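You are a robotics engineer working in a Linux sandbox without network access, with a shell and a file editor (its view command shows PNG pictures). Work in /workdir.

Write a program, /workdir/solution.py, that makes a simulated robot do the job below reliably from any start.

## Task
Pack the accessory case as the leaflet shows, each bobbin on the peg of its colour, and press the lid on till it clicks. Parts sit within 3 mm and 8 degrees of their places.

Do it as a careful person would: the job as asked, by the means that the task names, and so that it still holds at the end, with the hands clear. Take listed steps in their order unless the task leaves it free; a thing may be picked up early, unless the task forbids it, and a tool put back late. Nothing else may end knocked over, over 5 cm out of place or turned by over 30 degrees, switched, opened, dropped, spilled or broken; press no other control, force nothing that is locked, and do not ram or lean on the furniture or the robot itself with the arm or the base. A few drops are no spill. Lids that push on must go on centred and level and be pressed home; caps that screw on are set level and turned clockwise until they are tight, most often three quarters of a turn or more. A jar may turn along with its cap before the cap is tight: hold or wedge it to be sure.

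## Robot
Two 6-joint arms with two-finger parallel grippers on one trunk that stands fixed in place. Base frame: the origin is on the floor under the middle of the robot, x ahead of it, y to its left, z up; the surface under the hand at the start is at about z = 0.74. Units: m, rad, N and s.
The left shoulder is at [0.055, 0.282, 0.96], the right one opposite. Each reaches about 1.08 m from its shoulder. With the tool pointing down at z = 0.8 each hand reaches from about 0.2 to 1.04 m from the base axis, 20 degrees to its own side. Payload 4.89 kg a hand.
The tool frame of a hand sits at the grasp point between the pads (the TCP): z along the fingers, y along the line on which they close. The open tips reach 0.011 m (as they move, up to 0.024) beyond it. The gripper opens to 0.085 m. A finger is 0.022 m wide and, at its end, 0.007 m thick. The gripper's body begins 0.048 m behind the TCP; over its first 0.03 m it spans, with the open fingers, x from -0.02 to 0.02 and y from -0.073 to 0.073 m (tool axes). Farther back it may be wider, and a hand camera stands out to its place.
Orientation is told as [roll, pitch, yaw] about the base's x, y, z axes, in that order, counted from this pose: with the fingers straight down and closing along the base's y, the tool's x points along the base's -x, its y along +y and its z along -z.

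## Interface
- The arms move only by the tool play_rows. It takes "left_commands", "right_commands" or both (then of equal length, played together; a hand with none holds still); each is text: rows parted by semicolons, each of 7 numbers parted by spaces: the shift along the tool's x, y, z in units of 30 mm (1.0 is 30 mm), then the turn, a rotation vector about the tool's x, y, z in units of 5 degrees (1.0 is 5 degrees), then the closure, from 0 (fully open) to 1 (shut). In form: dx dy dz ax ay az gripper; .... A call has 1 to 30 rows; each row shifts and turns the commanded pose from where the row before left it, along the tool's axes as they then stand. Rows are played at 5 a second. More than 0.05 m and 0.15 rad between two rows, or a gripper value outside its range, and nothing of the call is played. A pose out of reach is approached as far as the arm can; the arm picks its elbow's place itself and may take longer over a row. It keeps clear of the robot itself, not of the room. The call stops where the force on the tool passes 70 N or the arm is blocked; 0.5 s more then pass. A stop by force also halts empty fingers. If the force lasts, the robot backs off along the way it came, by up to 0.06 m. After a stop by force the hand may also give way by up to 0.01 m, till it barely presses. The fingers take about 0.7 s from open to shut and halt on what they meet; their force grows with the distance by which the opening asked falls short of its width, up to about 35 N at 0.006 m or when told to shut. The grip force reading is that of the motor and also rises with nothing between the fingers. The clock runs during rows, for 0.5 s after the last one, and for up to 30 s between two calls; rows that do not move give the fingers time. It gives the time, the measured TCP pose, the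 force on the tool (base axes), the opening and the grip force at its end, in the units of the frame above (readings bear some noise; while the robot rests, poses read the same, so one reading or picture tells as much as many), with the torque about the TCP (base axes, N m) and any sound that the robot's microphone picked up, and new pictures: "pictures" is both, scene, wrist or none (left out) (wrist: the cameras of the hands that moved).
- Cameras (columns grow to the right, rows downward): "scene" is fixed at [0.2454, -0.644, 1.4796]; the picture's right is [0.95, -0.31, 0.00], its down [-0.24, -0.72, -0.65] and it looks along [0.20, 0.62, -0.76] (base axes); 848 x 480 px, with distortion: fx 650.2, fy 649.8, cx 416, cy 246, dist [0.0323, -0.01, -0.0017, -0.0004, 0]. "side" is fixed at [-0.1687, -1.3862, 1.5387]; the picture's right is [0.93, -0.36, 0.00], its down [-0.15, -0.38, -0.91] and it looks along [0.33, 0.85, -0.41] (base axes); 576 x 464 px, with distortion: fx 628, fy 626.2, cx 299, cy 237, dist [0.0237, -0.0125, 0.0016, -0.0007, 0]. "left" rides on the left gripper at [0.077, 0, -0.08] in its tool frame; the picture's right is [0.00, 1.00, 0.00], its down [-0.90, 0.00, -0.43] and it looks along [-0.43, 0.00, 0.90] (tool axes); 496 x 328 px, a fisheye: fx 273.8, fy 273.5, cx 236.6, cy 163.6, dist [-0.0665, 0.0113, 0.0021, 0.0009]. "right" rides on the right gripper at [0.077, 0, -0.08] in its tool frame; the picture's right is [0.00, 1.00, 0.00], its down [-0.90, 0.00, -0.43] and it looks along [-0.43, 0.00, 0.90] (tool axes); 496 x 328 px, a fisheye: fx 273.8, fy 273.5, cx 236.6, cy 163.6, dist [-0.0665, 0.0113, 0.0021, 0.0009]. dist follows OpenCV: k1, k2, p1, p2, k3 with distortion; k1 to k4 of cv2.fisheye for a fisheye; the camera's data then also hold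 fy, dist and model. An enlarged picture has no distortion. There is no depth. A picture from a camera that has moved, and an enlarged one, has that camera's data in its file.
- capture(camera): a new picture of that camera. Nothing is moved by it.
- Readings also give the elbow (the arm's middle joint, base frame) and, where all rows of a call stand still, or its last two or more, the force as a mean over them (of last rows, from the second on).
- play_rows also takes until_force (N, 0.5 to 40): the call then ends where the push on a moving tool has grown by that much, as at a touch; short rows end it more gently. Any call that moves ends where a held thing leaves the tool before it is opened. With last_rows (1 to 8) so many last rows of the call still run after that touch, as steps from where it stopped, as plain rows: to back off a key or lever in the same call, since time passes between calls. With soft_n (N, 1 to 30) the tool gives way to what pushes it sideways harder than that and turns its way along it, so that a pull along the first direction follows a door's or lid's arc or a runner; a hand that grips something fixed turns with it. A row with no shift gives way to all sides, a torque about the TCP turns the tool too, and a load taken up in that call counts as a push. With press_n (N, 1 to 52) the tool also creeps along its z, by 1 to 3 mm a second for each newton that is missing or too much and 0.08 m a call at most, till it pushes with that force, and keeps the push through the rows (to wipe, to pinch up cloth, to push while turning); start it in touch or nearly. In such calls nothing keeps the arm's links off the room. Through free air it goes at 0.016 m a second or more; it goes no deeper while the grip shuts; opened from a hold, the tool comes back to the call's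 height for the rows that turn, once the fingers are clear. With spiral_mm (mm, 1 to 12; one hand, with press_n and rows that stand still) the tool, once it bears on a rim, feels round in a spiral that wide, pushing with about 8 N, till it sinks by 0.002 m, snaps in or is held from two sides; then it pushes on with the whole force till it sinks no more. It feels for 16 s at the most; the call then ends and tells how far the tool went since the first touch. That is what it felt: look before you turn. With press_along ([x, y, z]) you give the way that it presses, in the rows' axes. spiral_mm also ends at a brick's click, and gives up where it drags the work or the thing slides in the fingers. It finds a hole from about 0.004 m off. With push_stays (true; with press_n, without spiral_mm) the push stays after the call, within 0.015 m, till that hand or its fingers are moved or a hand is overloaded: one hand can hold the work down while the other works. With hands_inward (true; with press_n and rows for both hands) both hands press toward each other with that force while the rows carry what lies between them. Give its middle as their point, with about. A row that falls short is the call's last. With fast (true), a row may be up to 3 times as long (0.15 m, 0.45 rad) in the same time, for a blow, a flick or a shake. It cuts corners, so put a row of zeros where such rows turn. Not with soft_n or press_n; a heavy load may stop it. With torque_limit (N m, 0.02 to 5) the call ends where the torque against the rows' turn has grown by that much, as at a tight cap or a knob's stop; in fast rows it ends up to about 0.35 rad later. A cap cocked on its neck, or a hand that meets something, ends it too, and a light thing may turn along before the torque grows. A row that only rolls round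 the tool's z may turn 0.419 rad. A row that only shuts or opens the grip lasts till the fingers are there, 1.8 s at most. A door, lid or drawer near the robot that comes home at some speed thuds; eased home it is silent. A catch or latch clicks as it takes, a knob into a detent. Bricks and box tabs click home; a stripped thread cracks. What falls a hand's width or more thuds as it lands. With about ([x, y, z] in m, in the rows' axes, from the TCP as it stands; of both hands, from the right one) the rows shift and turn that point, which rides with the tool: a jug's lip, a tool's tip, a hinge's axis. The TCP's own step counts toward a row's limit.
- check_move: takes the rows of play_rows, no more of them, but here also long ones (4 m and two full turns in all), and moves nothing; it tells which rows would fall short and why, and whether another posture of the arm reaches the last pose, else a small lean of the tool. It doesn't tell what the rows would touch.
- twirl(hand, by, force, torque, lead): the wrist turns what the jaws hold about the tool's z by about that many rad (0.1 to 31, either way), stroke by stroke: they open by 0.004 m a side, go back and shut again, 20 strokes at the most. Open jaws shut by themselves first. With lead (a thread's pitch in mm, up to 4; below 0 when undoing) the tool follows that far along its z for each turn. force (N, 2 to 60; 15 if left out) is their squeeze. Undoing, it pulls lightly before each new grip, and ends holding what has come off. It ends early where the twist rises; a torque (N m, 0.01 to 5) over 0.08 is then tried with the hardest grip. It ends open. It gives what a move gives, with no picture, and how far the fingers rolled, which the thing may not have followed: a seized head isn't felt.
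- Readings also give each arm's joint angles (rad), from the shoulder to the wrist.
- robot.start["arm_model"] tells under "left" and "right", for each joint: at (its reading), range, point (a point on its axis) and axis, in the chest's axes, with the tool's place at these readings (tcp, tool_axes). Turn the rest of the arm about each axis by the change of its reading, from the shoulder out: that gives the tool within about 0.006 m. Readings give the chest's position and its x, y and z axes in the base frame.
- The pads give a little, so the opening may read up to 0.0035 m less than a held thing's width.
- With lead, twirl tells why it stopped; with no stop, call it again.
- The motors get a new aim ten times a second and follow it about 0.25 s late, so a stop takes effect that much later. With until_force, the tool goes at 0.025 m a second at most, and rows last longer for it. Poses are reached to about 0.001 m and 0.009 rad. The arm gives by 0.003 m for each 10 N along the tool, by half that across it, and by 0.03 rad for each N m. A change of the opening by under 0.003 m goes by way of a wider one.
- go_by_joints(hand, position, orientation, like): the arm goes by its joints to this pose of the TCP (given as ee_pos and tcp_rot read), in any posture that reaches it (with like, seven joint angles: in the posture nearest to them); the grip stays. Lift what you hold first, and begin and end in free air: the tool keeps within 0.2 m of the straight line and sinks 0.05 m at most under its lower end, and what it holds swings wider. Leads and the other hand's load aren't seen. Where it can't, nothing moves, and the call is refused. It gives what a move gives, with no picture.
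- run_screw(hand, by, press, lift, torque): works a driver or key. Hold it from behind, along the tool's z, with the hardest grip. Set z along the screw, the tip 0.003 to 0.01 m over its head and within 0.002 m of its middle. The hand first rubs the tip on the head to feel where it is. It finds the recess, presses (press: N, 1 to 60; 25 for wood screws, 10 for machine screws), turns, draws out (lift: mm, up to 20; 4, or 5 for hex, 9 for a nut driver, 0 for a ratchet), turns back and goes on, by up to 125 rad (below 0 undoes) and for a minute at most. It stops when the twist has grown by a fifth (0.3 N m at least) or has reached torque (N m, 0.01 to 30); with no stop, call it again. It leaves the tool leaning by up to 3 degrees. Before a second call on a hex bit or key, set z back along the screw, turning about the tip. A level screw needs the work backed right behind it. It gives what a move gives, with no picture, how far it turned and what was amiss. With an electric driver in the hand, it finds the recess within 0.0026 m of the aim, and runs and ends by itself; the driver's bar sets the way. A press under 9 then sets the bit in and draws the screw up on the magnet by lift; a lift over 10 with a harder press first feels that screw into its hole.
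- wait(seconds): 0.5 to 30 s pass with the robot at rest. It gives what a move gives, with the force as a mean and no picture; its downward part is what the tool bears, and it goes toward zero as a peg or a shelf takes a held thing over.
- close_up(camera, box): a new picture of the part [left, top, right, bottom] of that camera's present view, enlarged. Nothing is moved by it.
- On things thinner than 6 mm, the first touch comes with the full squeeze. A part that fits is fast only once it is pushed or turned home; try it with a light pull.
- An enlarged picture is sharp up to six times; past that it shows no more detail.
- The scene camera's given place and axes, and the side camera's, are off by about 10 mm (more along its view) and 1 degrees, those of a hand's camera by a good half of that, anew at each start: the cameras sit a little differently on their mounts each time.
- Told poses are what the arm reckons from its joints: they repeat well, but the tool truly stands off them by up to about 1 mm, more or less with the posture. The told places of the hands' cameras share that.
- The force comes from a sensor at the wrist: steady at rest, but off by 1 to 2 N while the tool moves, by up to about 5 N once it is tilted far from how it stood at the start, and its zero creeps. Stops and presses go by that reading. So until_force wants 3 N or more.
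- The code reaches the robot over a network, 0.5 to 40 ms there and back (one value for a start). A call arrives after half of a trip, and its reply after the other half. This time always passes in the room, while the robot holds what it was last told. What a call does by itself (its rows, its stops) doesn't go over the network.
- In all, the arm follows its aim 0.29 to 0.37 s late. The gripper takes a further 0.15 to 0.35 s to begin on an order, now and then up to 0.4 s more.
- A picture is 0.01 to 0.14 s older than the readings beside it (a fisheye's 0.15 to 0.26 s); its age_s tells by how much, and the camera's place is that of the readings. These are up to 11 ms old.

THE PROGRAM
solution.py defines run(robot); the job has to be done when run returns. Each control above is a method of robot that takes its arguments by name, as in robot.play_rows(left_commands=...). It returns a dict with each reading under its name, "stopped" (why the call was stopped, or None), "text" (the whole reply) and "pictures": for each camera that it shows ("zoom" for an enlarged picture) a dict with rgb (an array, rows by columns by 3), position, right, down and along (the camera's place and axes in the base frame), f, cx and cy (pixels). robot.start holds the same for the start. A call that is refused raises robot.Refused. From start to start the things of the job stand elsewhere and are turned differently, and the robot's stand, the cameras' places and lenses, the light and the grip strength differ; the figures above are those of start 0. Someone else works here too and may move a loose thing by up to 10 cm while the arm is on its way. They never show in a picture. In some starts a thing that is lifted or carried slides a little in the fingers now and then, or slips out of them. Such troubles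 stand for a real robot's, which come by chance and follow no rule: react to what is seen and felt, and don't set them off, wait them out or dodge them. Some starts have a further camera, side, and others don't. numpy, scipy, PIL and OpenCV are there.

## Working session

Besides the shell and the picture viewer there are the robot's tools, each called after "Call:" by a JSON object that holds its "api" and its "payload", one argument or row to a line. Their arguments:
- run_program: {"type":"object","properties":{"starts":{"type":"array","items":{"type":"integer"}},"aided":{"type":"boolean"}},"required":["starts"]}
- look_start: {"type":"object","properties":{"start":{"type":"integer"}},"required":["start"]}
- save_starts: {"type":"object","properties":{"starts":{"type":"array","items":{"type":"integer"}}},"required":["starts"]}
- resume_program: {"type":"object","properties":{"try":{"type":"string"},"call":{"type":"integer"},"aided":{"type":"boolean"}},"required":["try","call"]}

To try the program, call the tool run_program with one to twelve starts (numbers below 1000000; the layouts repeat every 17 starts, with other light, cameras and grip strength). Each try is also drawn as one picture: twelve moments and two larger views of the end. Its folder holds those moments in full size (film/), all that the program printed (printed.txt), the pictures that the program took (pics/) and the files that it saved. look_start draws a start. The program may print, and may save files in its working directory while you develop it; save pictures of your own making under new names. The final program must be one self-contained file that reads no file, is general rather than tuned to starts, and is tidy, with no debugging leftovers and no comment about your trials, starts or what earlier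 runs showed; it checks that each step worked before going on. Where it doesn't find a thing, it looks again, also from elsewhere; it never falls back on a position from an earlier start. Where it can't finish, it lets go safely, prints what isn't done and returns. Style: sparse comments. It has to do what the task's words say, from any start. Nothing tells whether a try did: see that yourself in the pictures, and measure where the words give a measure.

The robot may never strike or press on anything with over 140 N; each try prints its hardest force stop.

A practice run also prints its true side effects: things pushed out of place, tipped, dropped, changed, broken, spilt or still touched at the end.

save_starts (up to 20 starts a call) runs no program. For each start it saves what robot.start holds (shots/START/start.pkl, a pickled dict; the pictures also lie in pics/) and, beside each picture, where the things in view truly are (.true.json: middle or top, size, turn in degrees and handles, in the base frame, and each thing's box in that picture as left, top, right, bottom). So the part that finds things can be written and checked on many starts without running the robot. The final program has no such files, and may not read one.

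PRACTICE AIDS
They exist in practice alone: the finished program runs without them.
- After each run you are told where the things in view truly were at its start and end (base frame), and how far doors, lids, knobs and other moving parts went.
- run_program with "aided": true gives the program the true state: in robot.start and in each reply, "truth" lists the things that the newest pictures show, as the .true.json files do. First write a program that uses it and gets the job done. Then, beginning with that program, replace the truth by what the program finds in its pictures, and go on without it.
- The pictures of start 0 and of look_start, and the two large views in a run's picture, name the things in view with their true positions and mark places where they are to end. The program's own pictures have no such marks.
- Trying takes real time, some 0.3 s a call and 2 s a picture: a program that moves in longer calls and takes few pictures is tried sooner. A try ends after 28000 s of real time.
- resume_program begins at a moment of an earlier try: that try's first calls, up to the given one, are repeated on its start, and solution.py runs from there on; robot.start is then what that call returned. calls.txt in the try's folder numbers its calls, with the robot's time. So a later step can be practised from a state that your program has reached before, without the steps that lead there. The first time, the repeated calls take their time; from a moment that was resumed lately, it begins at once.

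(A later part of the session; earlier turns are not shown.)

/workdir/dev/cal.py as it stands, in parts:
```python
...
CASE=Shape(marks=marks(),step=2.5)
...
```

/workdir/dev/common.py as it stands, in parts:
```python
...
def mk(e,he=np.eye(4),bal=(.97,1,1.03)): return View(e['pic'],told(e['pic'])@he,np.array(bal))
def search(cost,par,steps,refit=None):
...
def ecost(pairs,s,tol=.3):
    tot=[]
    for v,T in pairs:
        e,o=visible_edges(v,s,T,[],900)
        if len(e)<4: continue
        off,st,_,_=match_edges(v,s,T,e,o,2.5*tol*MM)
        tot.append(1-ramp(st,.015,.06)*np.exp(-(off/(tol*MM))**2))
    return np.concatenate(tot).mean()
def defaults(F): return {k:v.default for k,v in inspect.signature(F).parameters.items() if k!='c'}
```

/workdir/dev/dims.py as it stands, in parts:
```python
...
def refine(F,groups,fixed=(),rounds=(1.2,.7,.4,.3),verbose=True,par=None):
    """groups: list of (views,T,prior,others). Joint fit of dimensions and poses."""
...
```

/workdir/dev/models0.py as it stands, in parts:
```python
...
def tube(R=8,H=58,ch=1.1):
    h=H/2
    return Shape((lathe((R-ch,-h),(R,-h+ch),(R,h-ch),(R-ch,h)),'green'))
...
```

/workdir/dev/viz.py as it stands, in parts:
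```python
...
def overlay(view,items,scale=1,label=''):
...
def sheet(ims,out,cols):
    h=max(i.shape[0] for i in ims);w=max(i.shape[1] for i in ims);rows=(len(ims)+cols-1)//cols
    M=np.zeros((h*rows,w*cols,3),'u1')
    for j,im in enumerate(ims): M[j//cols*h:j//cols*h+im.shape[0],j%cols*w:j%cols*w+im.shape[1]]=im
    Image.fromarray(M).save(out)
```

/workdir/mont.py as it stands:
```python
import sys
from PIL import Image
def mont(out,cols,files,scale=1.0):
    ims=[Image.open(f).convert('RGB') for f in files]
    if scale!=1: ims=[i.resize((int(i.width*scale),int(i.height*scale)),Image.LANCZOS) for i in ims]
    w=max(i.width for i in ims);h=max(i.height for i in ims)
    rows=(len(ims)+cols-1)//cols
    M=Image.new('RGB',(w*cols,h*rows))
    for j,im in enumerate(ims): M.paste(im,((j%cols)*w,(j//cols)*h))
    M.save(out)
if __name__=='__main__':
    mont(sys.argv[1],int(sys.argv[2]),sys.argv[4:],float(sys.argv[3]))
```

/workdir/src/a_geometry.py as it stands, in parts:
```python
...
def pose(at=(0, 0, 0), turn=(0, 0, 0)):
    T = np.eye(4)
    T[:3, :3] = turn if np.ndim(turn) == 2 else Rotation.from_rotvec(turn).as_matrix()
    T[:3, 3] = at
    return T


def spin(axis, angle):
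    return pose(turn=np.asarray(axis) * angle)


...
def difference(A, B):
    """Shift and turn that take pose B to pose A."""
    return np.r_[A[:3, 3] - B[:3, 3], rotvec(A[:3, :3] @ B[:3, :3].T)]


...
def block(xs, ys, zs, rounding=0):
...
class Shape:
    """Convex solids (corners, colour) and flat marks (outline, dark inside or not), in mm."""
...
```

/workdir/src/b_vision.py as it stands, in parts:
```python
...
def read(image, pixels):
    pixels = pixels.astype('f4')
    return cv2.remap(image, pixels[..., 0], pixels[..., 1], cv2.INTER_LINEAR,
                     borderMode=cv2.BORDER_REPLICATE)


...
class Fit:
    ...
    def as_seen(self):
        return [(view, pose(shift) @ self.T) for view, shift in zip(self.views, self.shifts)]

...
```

```bash
cd /workdir && cat > dev/fitparts.py <<'E'
__name__='x'
for f in('cal','dims','models0'): exec(open('/workdir/dev/%s.py'%f).read())
L=pickle.load(open('runs/003_start13/log.pkl','rb'));he,Tc=pickle.load(open('dev/cal_left.pkl','rb'))
L4=pickle.load(open('runs/004_start2/log.pkl','rb'));her,_=pickle.load(open('dev/cal_right.pkl','rb'))
init=dict(bobbin=pose([.44,.047,.767]),stopper=pose([.521,.163,.761]),tape=pose([.394,.236,.761]),tube=pose([.63,.257,.765],X*np.pi/2),dropper=pose([.386,.117,.789]),thimble=pose([.47,.182,.763]),
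 brush=pose([.696,.315,.755])@spin(Z,29*DEG)@spin(Y,16*DEG),slide=pose([.477,.268,.761],Z*DEG),handle=pose([.591,-.167,.794],Z*-.004))
ims=[]
for n in sys.argv[1:]:
    F=globals()[n];V=[mk(e,he,(.93,1,1.1)) for e in L if e['tag']==n]+[mk(e,her) for e in L4 if e['tag']==n]
    pr=None if n in('brush','tube') else (init[n],np.diag([0,0,0,1e5,1e5,0]))
    T=Fit(V,F(),init[n],[4,3,2,1,.5],prior=pr).T
    par,fits=refine(F,[(V,T,pr,[])]);print('   ',fits[0].T[:3,3]*1e3,fits[0].shifts.ravel()*1e3)
    ims+=[overlay(v,[(F(**par),T)]) for v,T in fits[0].as_seen()[::2][:2]]
sheet(ims,'view/a.png',4)
E
time python3 dev/fitparts.py bobbin stopper tape dropper thimble brush slide handle; python3 -c "
import shutil;shutil.copy('/workdir/view/a.png','/workdir/view/c.png')"; python3 dev/fitparts.py tube
```

```text
bobbin {'R': 10.26, 'r': 9.65, 'H': 11.58, 'fl': 1.03, 'hole': 3.58} sd [0.03 0.05 0.08 0.06 0.04] med 0.029 [0.93]
    [440.018  46.396 767.033] [ 0.057 -0.007  0.207  0.039 -0.059  0.05  -0.096  0.066 -0.257]
stopper {'R': 16.03, 't': 4.03, 'hub': 6.93, 'H': 16.99, 'hole': 3.05, 'ch': 0.82, 'top': 6.26} sd [0.03 0.05 0.04 0.05 0.05 0.02 0.03] med 0.018 [0.89]
    [520.903 162.446 761.696] [ 0.353  0.057 -0.026 -0.103  0.076  0.219 -0.25  -0.133 -0.193]
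tape {'R': 22.07, 'H': 17.15, 'ch': 1.53, 'lab': 17.12} sd [0.06 0.09 0.03 0.05] med 0.026 [0.91]
    [394.255 235.248 761.432] [ 0.022  0.229  0.037 -0.046 -0.133 -0.071  0.025 -0.096  0.034]
dropper {'R': 10.05, 'z1': 7.82, 'z2': 35.95, 'z3': 45.01, 'z4': 50.05, 'rc': 5.97, 'z5': 55.83, 'rt': 2.02, 'H': 71.06} sd [0.02 0.08 0.1  0.11 0.12 0.03 0.31 0.03 0.14] med 0.037 [0.8]
    [385.939 116.479 789.451] [ 0.297  0.155  0.014 -0.227  0.181  0.112 -0.07  -0.336 -0.126]
thimble {'R': 9.4, 't': 1.91, 'r0': 8.59, 'r1': 7.4, 'z1': 16.79, 'r2': 5.02, 'H': 19.51} sd [0.03 0.08 0.09 0.06 0.17 0.03 0.08] med 0.025 [0.86]
    [469.762 181.473 763.237] [ 0.176  0.055  0.052  0.157 -0.143  0.26  -0.334  0.088 -0.312]
brush {'x1': 11.77, 'x2': 20.65, 'w': 5.99, 'h': 7.41, 'b': 2.53, 'fw': 4.38, 'fh': 5.02, 'bw': 3.58, 'bh': 4.99} sd [0.12 0.09 0.04 0.06 0.15 0.06 0.05 0.05 0.06] med 0.039 [0.81]
    [696.309 314.369 754.869] [ 0.15   0.09  -0.03  -0.024  0.063  0.138 -0.125 -0.152 -0.107]
slide {'L': 33.18, 'w': 10.08, 't': 7.45, 'bl': 5.79, 'bw': 9.3, 'H': 16.62, 'sl': 21.99, 'sw': 3.85} sd [0.09 0.02 0.08 0.05 0.04 0.09 0.08 0.02] med 0.029 [0.79]
    [476.974 267.37  761.184] [ 0.095  0.167 -0.118 -0.304 -0.2   -0.117  0.208  0.033  0.236]
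handle {'L': 27.9, 'w': 6.87, 'H': 13.97, 'r': 2.89} sd [0.04 0.02 0.08 0.08] med 0.013 [1.0]
    [ 590.737 -166.819  794.234] [ 0.     0.     0.     0.     0.     0.     0.     0.     0.     0.     0.     0.    -0.011  0.07  -0.118 -0.071  0.047  0.08   0.304  0.017  0.279  0.028 -0.13  -0.148
 -0.249 -0.004 -0.093]
tube {'R': 8.05, 'H': 58.09, 'ch': 0.8} sd [0.02 0.11 0.04] med 0.067 [0.84]
    [630.06  256.553 764.882] [ 0.287  0.017  0.022 -0.107  0.127  0.03  -0.18  -0.144 -0.052]
real	0m20.093s
user	0m19.876s
sys	0m0.213s
```

View /workdir/view/c.png

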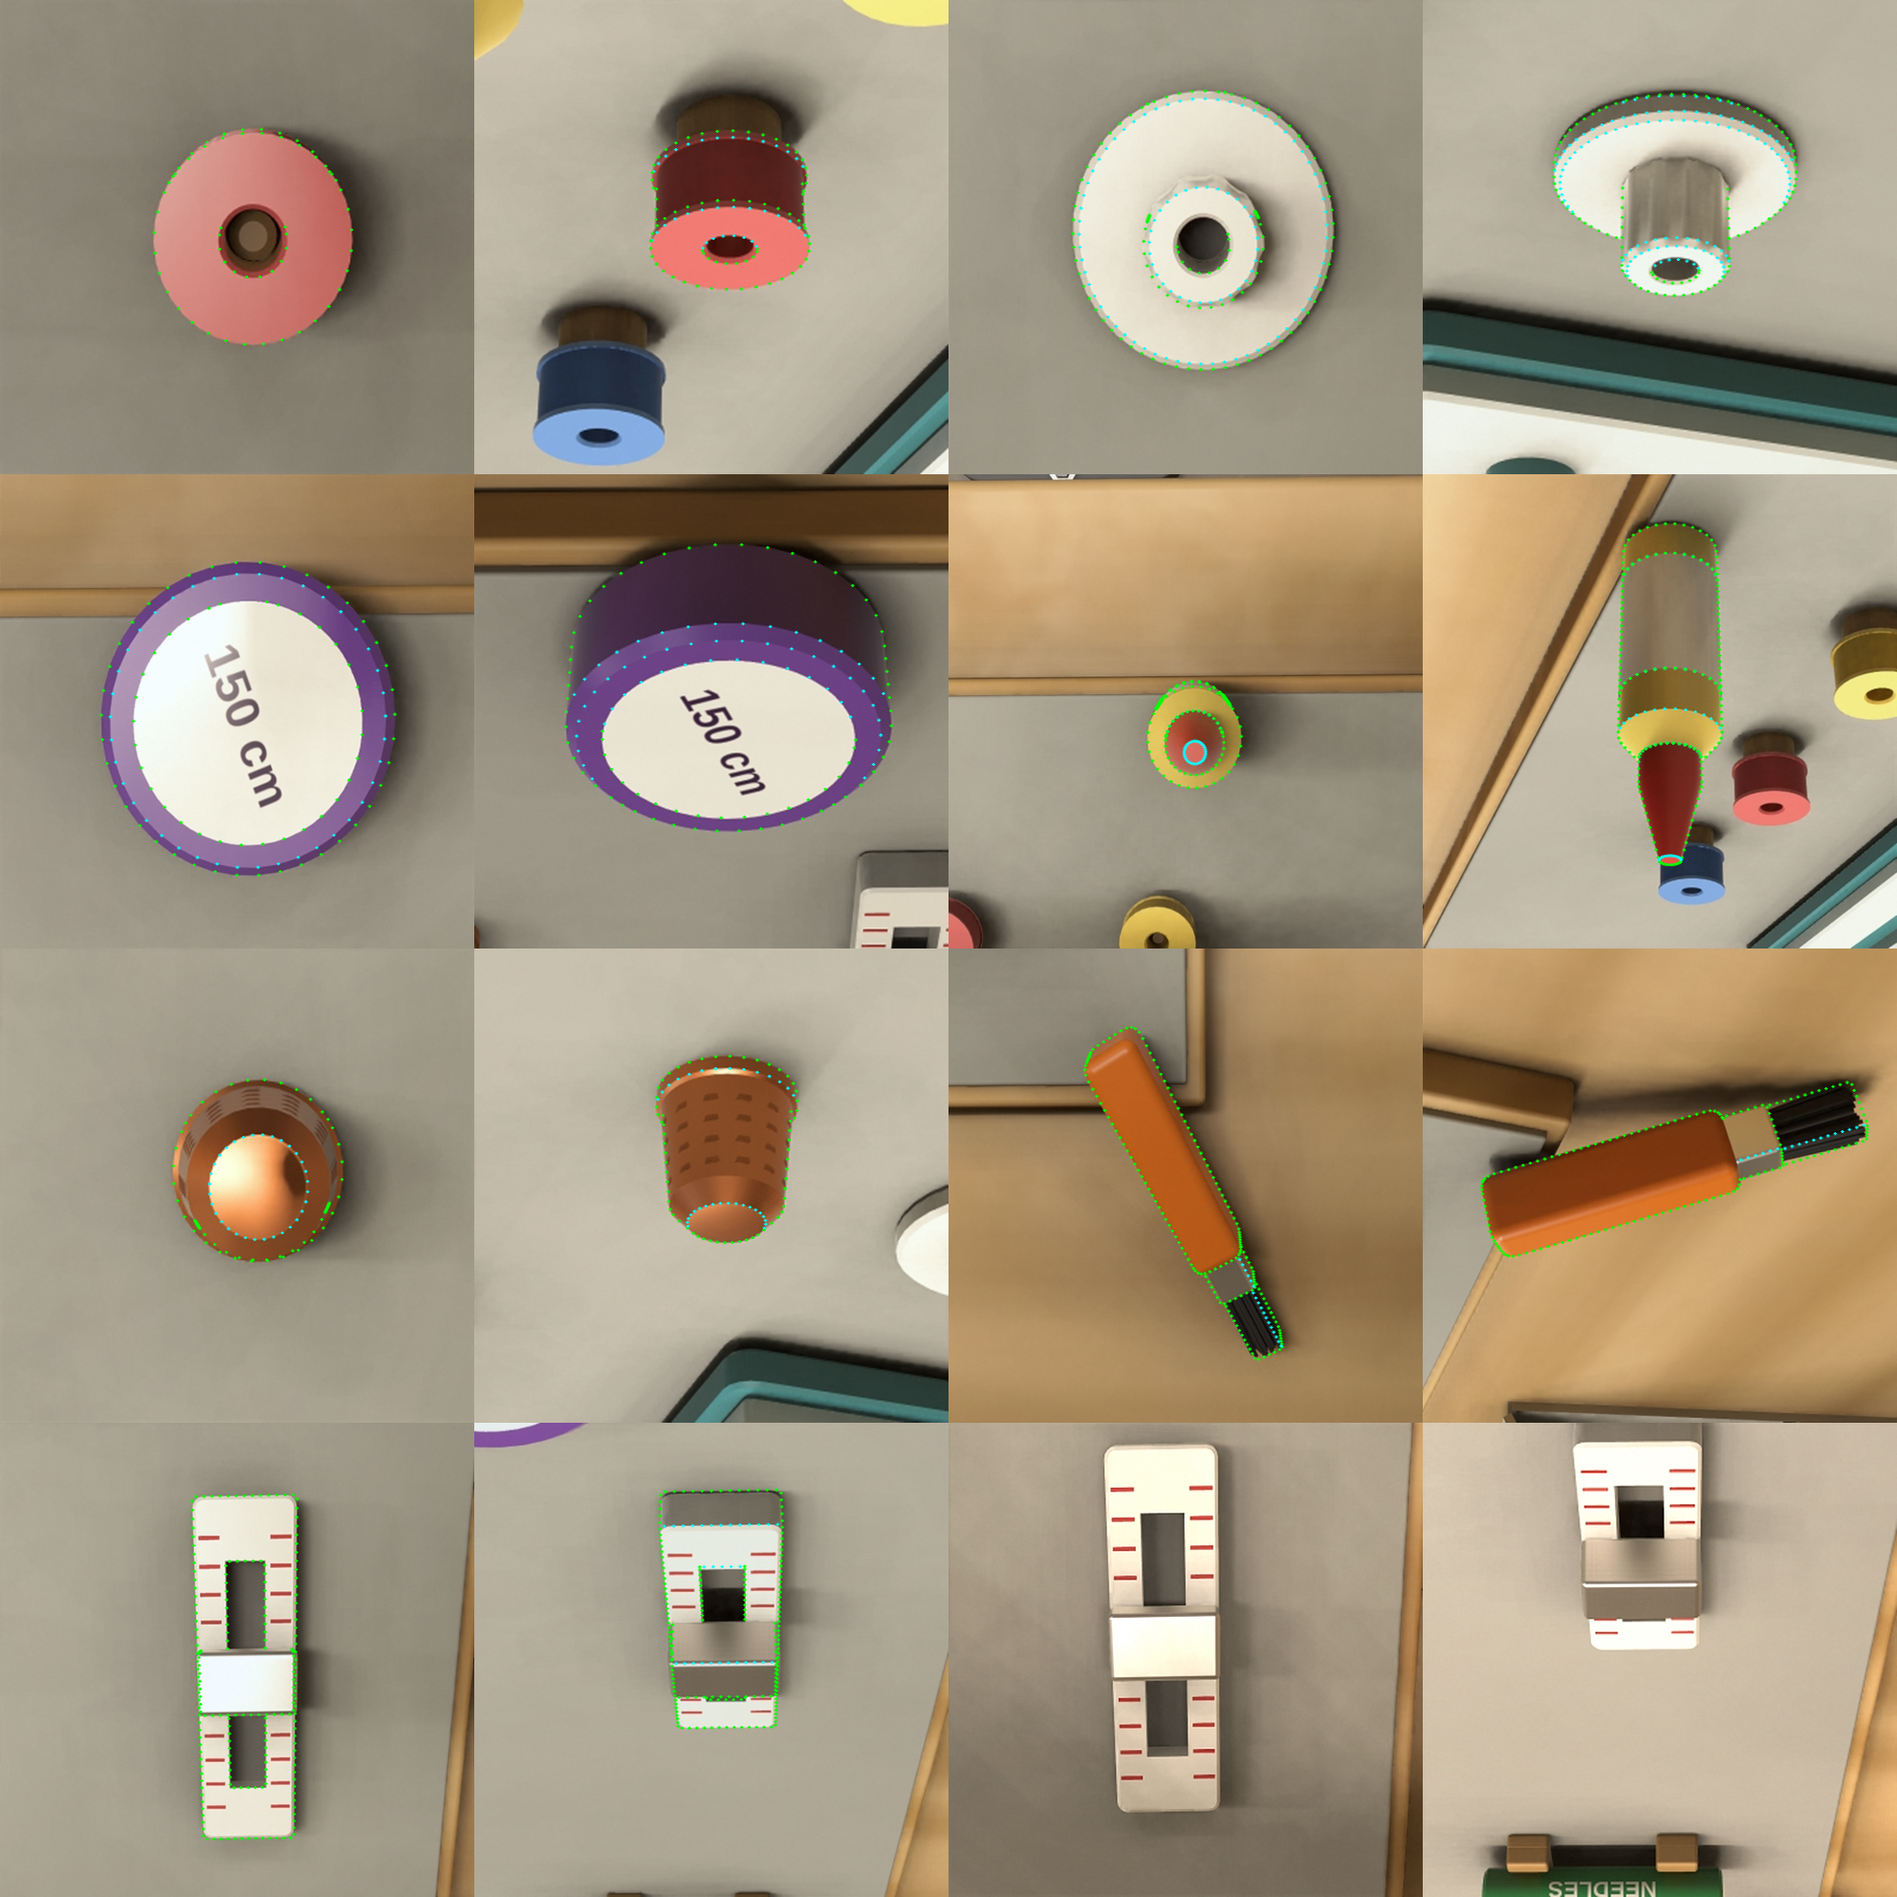

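```bash
cd /workdir && grep '^move' runs/003_start13/printed.txt | sed 's/.*err//' | head -40 | tr '\n' ' '; cat > dev/cradle.py <<'E'
__name__='x'
for f in('cal','dims','models0'): exec(open('/workdir/dev/%s.py'%f).read())
L=pickle.load(open('runs/003_start13/log.pkl','rb'));he,Tc=pickle.load(open('dev/cal_left.pkl','rb'))
V=[mk(e,he) for e in L if e['tag']=='tube']
f=Fit(V,tube(),pose([.63,.257,.765],X*np.pi/2),[4,3,2,1,.5]);print(inv(Tc)@f.T)
def cradle(x0=7,x1=13.5,y0=11.5,y1=21.5,top=-3):
    return Shape(*[(block((a*x0,a*x1),(b*y0,b*y1),(-12,top)),None) for a in(1,-1) for b in(1,-1)])
pairs=[(v,pose(T[:3,3])) for v,T in f.as_seen()]
for v,T in f.as_seen(): v.blockers=[(tube(),T)]
p,c=search(lambda p:ecost(pairs,cradle(**p),.6),defaults(cradle),[1,.5,.2]);print(p,c)
sheet([overlay(v,[(cradle(**p),T)],1.3) for v,T in pairs],'view/a.png',3)
E
python3 dev/cradle.py; python3 mont.py view/b.png 5 0.65 shots/*/pics/*side.png
```

```text
 [ 0.  -0.5  0.2] [-0.  2.  1.]  [-0.2 -0.3  0.1] [0. 0. 0.]  [-0.6 -0.2 -0.3] [0. 0. 0.]  [-0.   0.2 -0.2] [ 1.9 -1.8 -0.5]  [ 0.   0.2 -0. ] [-2.1  3.5 -3.6]  [ 0.3 -0.  -0. ] [-2.  -2.   2.8]  [-0.5 -0.1  0.4] [5.1 3.8 1.4]  [-0.1 -0.5 -0.1] [-5.  -2.1 -2.4]  [-0.4  0.5 -0.1] [-1.  -3.   0.2]  [ -4.2 -10.6  -0.3] [ 2.100e+00  2.000e-01 -1.346e+03]  [-0.1 -0.5  0.6] [-1.7  0.6  1. ]  [ 0.1  0.6 -1. ] [-0.3  1.8  2.6]  [-0.3 -0.8  0.6] [ 3.  2. -2.]  [ 0.6  0.4 -0. ] [ 2. -2. -2.]  [-0.7 -0.3  0.1] [0. 2. 0.]  [ 0.2  0.4 -0.2] [ 0.  2. -2.]  [-0.2 -0.3 -0.8] [-5. -4.  5.]  [-0.1 -0.   0.1] [1. 0. 3.]  [-0.5  0.6  0.7] [-3.5 -2.4 -0. ]  [-0.2 -0.4 -0.7] [ 2.6  3.6 -3.5]  [-0.3 -0.1  0.5] [ 2.6  3.6 -3.5]  [ 0.7  0.5 -0. ] [-1. -4. -0.]  [-0.2 -0.4  0.7] [-3.5 -0.4  3. ]  [-0.4 -0.1 -0.1] [ 3.  -3.5  1.2]  [ 0.6 -0.3 -0.4] [ 3. -0. -4.]  [-0.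  -0.5  0.4] [-4.3  5.6  0.5]  [0.2 0.1 0.4] [ 2.  -3.9 -2.8]  [-0.6  0.6 -0.3] [3. 2. 2.]  [ 4.9 -0.6  1.8] [ 1.7 17.6  1. ]  [-53.2 -83.1   1.3] [  13.5   16.  1215.7]  [-0.2  1.   0.5] [-3. -4.  2.]  [ 0.2 -0.3  0.6] [0.  1.6 0. ]  [-0.1  0.2 -0.3] [-1.3 -0.5 -0.3]  [0.2 0.1 0.4] [-2.  0.  0.]  [28.4 -0.4  4.7] [  3.7 101.6  -0.2]  [-29.5 -83.4   5. ] [  65.3   86.4 1220.4]  [-0.4  0.4 -0. ] [ 0. -4.  0.]  [0.2 0.  0.6] [-2.6  3.6 -3.5]  [-0.7  0.1  0.3] [ 0.2 -1.8  2.7]  [ 0.2 -0.4  0.7] [ 0.  4. -2.] [[ 0.96   0.282  0.002  0.06 ]
 [ 0.001  0.003 -1.     0.25 ]
 [-0.282  0.96   0.003 -0.004]
 [ 0.     0.     0.     1.   ]]
{'x0': 8.8, 'x1': 13.5, 'y0': 13.3, 'y1': 22.8, 'top': -4.2} 0.14641827042271857
```

View /workdir/view/a.png

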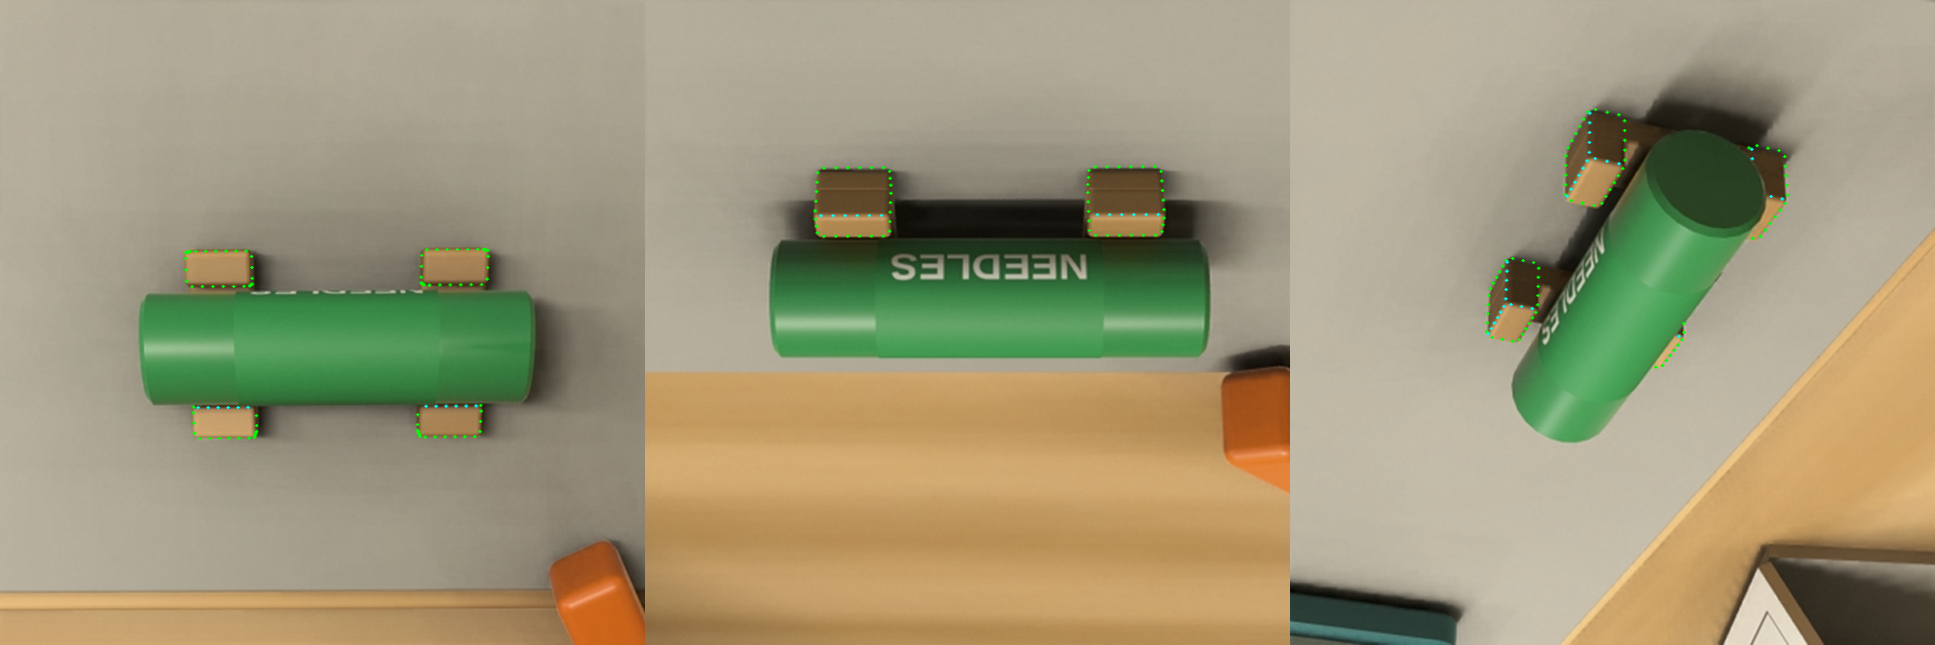

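View /workdir/view/b.png

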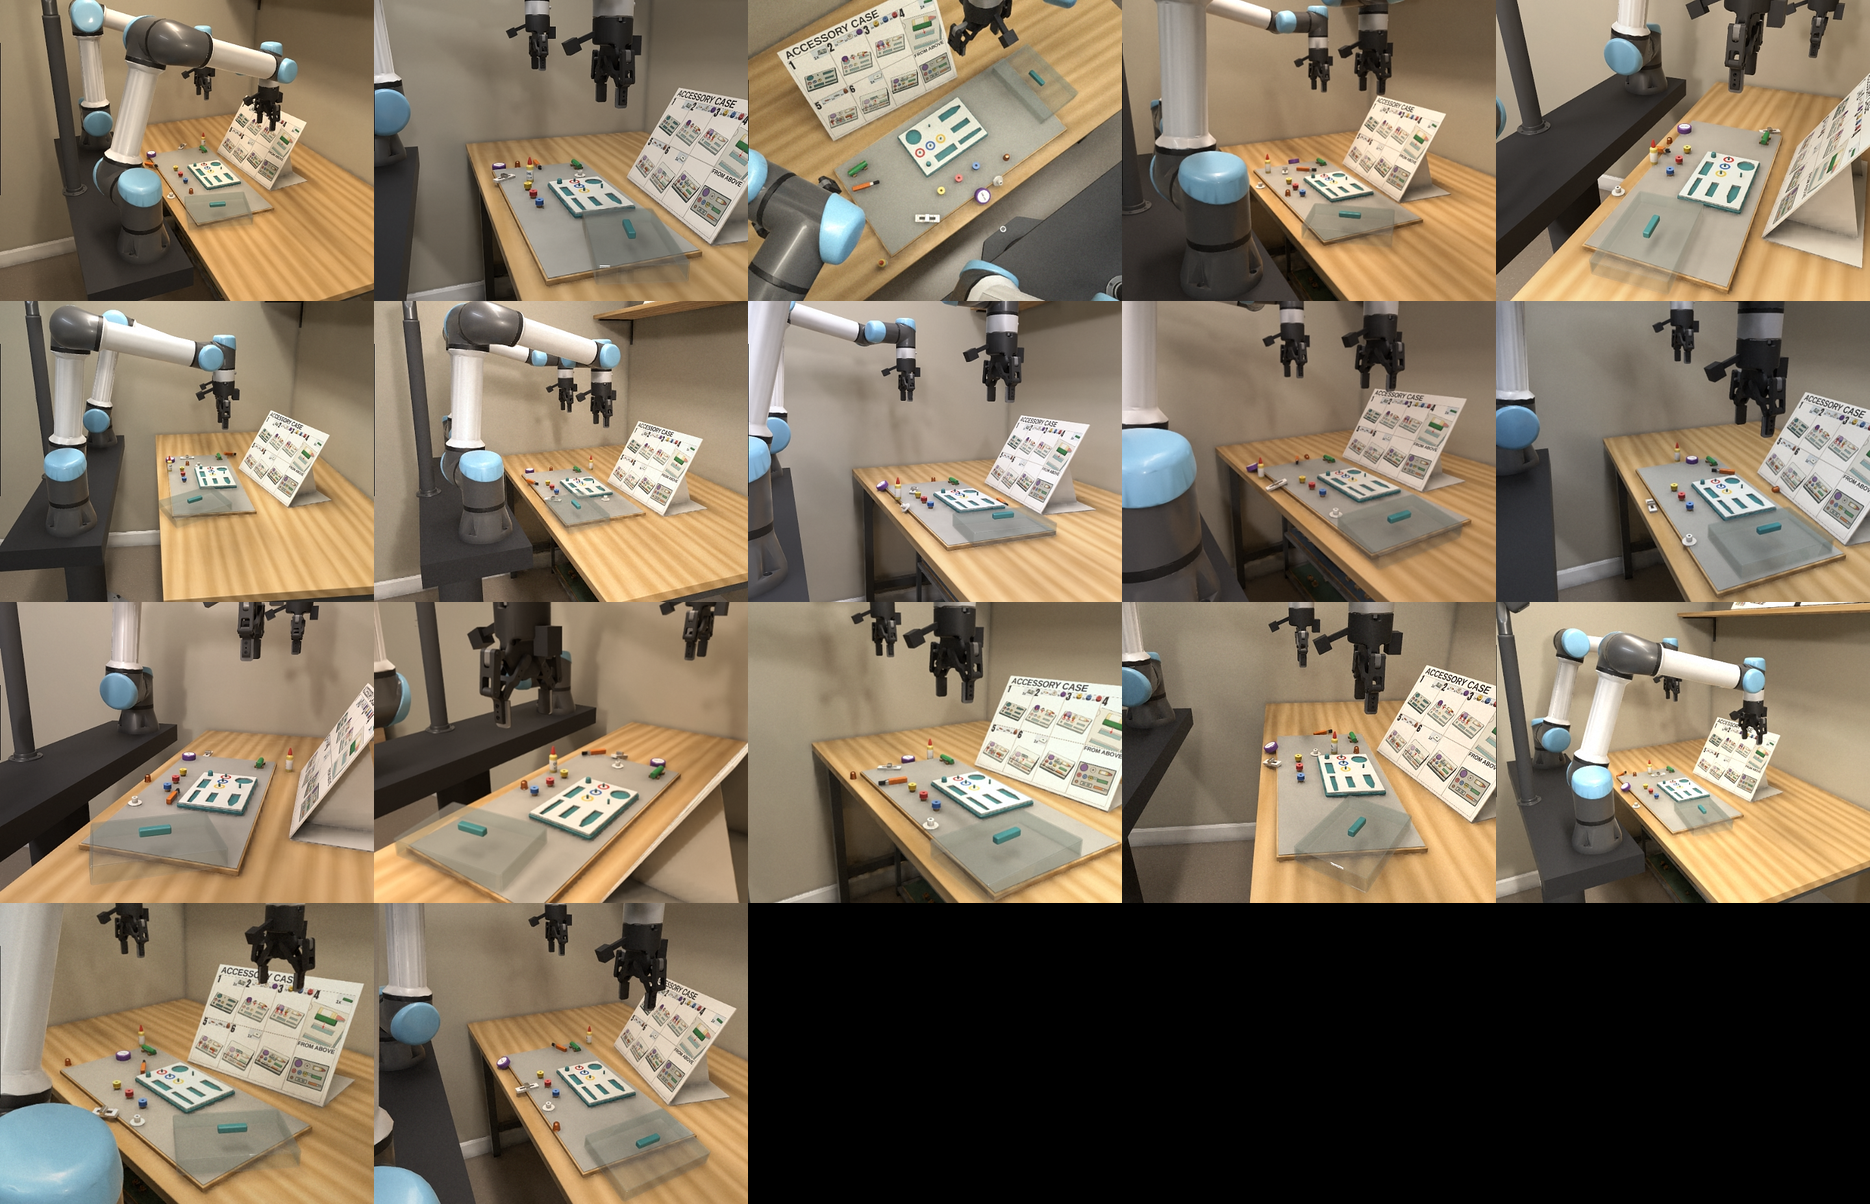

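```bash
cd /workdir && grep -E '^(arr|wait|x-|y\+|y-|yaw|move)' runs/004_start2/printed.txt | head -42 | cut -c1-150; cat > dev/t.py <<'E'
__name__='x'
exec(open('/workdir/dev/cal.py').read())
L=[e for e in pickle.load(open('runs/004_start2/log.pkl','rb')) if e['tag'] in('settle','step')]
T=pose([.62,.055,.769])
for e in L:
    v=mk(e);f=Fit([v],CASE,T,[8,8,6,4,2,1,1,.5,.5,.3],most=500);T=f.T
    print(e['tag'],e['pic']['position']*1e3,difference(f.T,pose([.62,.055,.769]))*1e3,round(f.score,2))
E
python3 dev/t.py
```

```text
move right [ 0.45 -0.5   1.05] err [0.1 0.3 0.3] [ 0. -2.  0.]
move left [0.6478 0.095  0.8705] err [ 0.7  0.1 -0.2] [ 2.  2. -0.]
arr 5.7 [0.6485, 0.0951, 0.8703] [0.002, 0.002, 0.0] [0.304, 0.562, 0.0, 1.566, 2.124, 1.573, 0.304] [-0.2, -0.1, -0.1]
wait 6.7 [0.6485, 0.0953, 0.8706] [0.0, 0.002, 0.0] [0.304, 0.56, 0.0, 1.567, 2.128, 1.571, 0.304] [-0.1, -0.1, -0.6]
wait 7.7 [0.6485, 0.0953, 0.8706] [0.0, 0.002, 0.0] [0.304, 0.56, 0.0, 1.567, 2.126, 1.571, 0.304] [0.1, -0.4, -0.4]
wait 8.8 [0.6485, 0.0953, 0.8706] [0.0, 0.002, 0.0] [0.304, 0.56, 0.0, 1.567, 2.126, 1.571, 0.304] [-0.2, -0.1, -0.5]
move left [0.6678 0.115  0.8705] err [-0.7  0.   0.2] [-2.  1.  0.]
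arr 9.6 [0.6671, 0.115, 0.8707] [-0.002, 0.001, 0.0] [0.267, 0.576, 0.0, 1.541, 2.115, 1.569, 0.265] [0.3, -1.1, 0.2]
wait 10.6 [0.6671, 0.1151, 0.8706] [0.0, 0.001, 0.0] [0.267, 0.576, 0.0, 1.541, 2.117, 1.571, 0.267] [-0.5, -0.5, -0.3]
wait 11.6 [0.6671, 0.1151, 0.8706] [0.0, 0.001, 0.0] [0.267, 0.576, 0.0, 1.541, 2.117, 1.571, 0.267] [-0.6, -0.6, 0.1]
wait 12.6 [0.6671, 0.1151, 0.8706] [0.0, 0.001, 0.0] [0.267, 0.576, 0.0, 1.541, 2.117, 1.571, 0.267] [-0.4, -0.7, -0.1]
x-.3 14.1 [0.6671, 0.1151, 0.8706] [0.0, 0.001, 0.0] [0.267, 0.576, 0.0, 1.541, 2.117, 1.571, 0.267] [-0.6, -0.4, -0.2]
x-.3 15.5 [0.6671, 0.1151, 0.8706] [0.0, 0.001, 0.0] [0.267, 0.576, 0.0, 1.541, 2.117, 1.571, 0.267] [-0.5, -0.3, -0.3]
x-.3 16.9 [0.6671, 0.1151, 0.8706] [0.0, 0.001, 0.0] [0.267, 0.576, 0.0, 1.541, 2.117, 1.571, 0.267] [-0.7, -0.2, -0.3]
x-.3 18.4 [0.6663, 0.1152, 0.8704] [0.0, 0.001, 0.0] [0.267, 0.574, 0.0, 1.545, 2.117, 1.571, 0.267] [-0.4, -0.1, -0.4]
x-.3 19.8 [0.6663, 0.1152, 0.8704] [0.0, 0.001, 0.0] [0.267, 0.574, 0.0, 1.545, 2.117, 1.571, 0.267] [-0.5, 0.0, -0.4]
x-.3 21.3 [0.6663, 0.1152, 0.8704] [0.0, 0.001, 0.0] [0.267, 0.574, 0.0, 1.545, 2.117, 1.571, 0.267] [-0.1, -0.1, -0.4]
x-.3 22.7 [0.6652, 0.1151, 0.8703] [0.0, 0.001, 0.0] [0.267, 0.572, 0.0, 1.548, 2.119, 1.571, 0.267] [0.2, 0.0, 0.0]
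x-.3 24.1 [0.6652, 0.1151, 0.8703] [0.0, 0.001, 0.0] [0.267, 0.572, 0.0, 1.548, 2.119, 1.571, 0.267] [0.5, -0.3, 0.0]
y+.3 25.6 [0.6652, 0.1151, 0.8703] [0.0, 0.001, 0.0] [0.267, 0.572, 0.0, 1.548, 2.119, 1.571, 0.267] [0.3, -0.4, 0.3]
y+.3 27.0 [0.6652, 0.1151, 0.8703] [0.0, 0.001, 0.0] [0.267, 0.572, 0.0, 1.548, 2.119, 1.571, 0.267] [0.1, -0.1, 0.0]
y+.3 28.4 [0.6652, 0.1161, 0.8702] [0.0, 0.001, 0.0] [0.265, 0.571, 0.0, 1.55, 2.121, 1.571, 0.265] [-0.3, -0.6, -0.3]
y+.3 29.9 [0.6652, 0.1162, 0.8702] [0.0, 0.001, 0.0] [0.265, 0.571, 0.0, 1.55, 2.121, 1.571, 0.265] [-0.4, -0.4, -0.8]
y+.3 31.3 [0.6652, 0.1162, 0.8702] [0.0, 0.001, 0.0] [0.265, 0.571, 0.0, 1.55, 2.121, 1.571, 0.265] [-0.4, -0.4, -0.4]
y+.3 32.8 [0.6652, 0.1162, 0.8702] [0.0, 0.001, 0.0] [0.265, 0.571, 0.0, 1.55, 2.121, 1.571, 0.265] [-0.4, -0.2, -0.7]
y-.6 34.2 [0.6652, 0.1162, 0.8702] [0.0, 0.001, 0.0] [0.265, 0.571, 0.0, 1.55, 2.121, 1.571, 0.265] [-0.4, -0.4, -0.4]
y-.6 35.6 [0.6652, 0.1162, 0.8702] [0.0, 0.001, 0.0] [0.265, 0.571, 0.0, 1.55, 2.121, 1.571, 0.265] [-0.5, -0.4, -0.4]
y-.6 37.0 [0.6653, 0.1151, 0.8701] [0.0, 0.001, 0.0] [0.267, 0.572, 0.0, 1.548, 2.119, 1.571, 0.267] [-0.4, -0.1, -0.6]
y-.6 38.5 [0.6653, 0.1151, 0.8701] [0.0, 0.001, 0.0] [0.267, 0.572, 0.0, 1.548, 2.119, 1.571, 0.267] [-0.5, 0.1, -0.2]
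yaw.15deg 39.9 [0.6653, 0.1151, 0.8701] [0.0, 0.001, 0.0] [0.267, 0.572, 0.0, 1.548, 2.119, 1.571, 0.267] [-0.4, -0.3, -0.2]
yaw.15deg 41.3 [0.6653, 0.1151, 0.8701] [0.0, 0.001, 0.0] [0.267, 0.572, 0.0, 1.548, 2.119, 1.571, 0.267] [-0.2, -0.2, -0.1]
yaw.15deg 42.8 [0.6653, 0.115, 0.8701] [0.0, 0.002, -0.009] [0.267, 0.572, 0.0, 1.548, 2.119, 1.571, 0.258] [-0.6, -0.4, -0.1]
yaw.15deg 44.2 [0.6653, 0.1151, 0.8701] [0.0, 0.002, -0.009] [0.267, 0.572, 0.0, 1.548, 2.119, 1.571, 0.258] [-0.5, -0.6, -0.1]
yaw.15deg 45.6 [0.6653, 0.1151, 0.8701] [0.0, 0.002, -0.009] [0.267, 0.572, 0.0, 1.548, 2.119, 1.571, 0.258] [-0.5, -0.4, -0.3]
yaw.15deg 47.1 [0.6654, 0.115, 0.8701] [0.0, 0.002, -0.017] [0.267, 0.572, 0.0, 1.548, 2.119, 1.571, 0.25] [-0.6, -0.3, 0.0]
move left [0.62  0.245 0.787] err [-0.1 -0.2 -0.1] [ 3. -4.  0.]
wait 56.3 [0.6199, 0.2444, 0.7638] [0.002, -0.004, 0.0] [0.075, 0.576, 0.0, 1.909, 2.489, 1.573, 0.075] [-0.3, -0.1, 0.7]
move left [0.62  0.245 0.787] err [ 0.3  0.4 -2. ] [ 3. -3.  0.]
move left [0.62  0.245 0.787] err [-0.4 -0.5 -0.2] [-4.  2.  0.]
wait 67.2 [0.6197, 0.2444, 0.7718] [-0.004, 0.002, 0.0] [0.073, 0.56, 0.0, 1.904, 2.464, 1.567, 0.072] [0.0, -0.2, 0.6]
move left [0.62  0.245 0.787] err [-0.2  0.3 -2.3] [-4.  2.  0.]
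move left [0.62  0.245 0.787] err [-0.3  0.2 -0.2] [ 3. -4.  0.]
settle [572.7  94.7 950.5] [ 6.016 -6.004 -1.307 -9.564 -7.896  0.782] 0.99
settle [572.4  95.4 950.9] [ 5.021 -3.343 -0.773 -5.54  -4.759  1.189] 1.0
settle [572.4  95.4 950.8] [ 5.015 -3.341 -0.851 -5.674 -4.893  1.114] 1.0
settle [572.4  95.4 950.8] [ 5.024 -3.346 -0.857 -5.541 -4.836  1.173] 1.0
settle [591.4 115.1 951. ] [ 5.636 -2.965 -0.539 -5.3   -6.189  0.65 ] 1.0
settle [591.3 115.1 950.8] [ 5.135 -3.487 -0.725 -5.644 -4.347  1.005] 1.0
settle [591.3 115.1 950.8] [ 5.146 -3.474 -0.71  -5.541 -4.436  0.985] 1.0
settle [591.3 115.1 950.8] [ 5.151 -3.479 -0.712 -5.614 -4.449  1.002] 1.0
step [591.3 115.1 950.8] [ 5.144 -3.48  -0.71  -5.519 -4.501  0.986] 1.0
step [590.2 114.9 950.7] [ 5.039 -3.675 -0.741 -5.388 -3.981  1.095] 1.0
step [590.2 114.9 950.7] [ 5.052 -3.674 -0.752 -5.401 -4.059  1.085] 1.0
step [589.2 115.1 950.6] [ 5.166 -3.484 -0.744 -5.763 -4.535  1.131] 1.0
```

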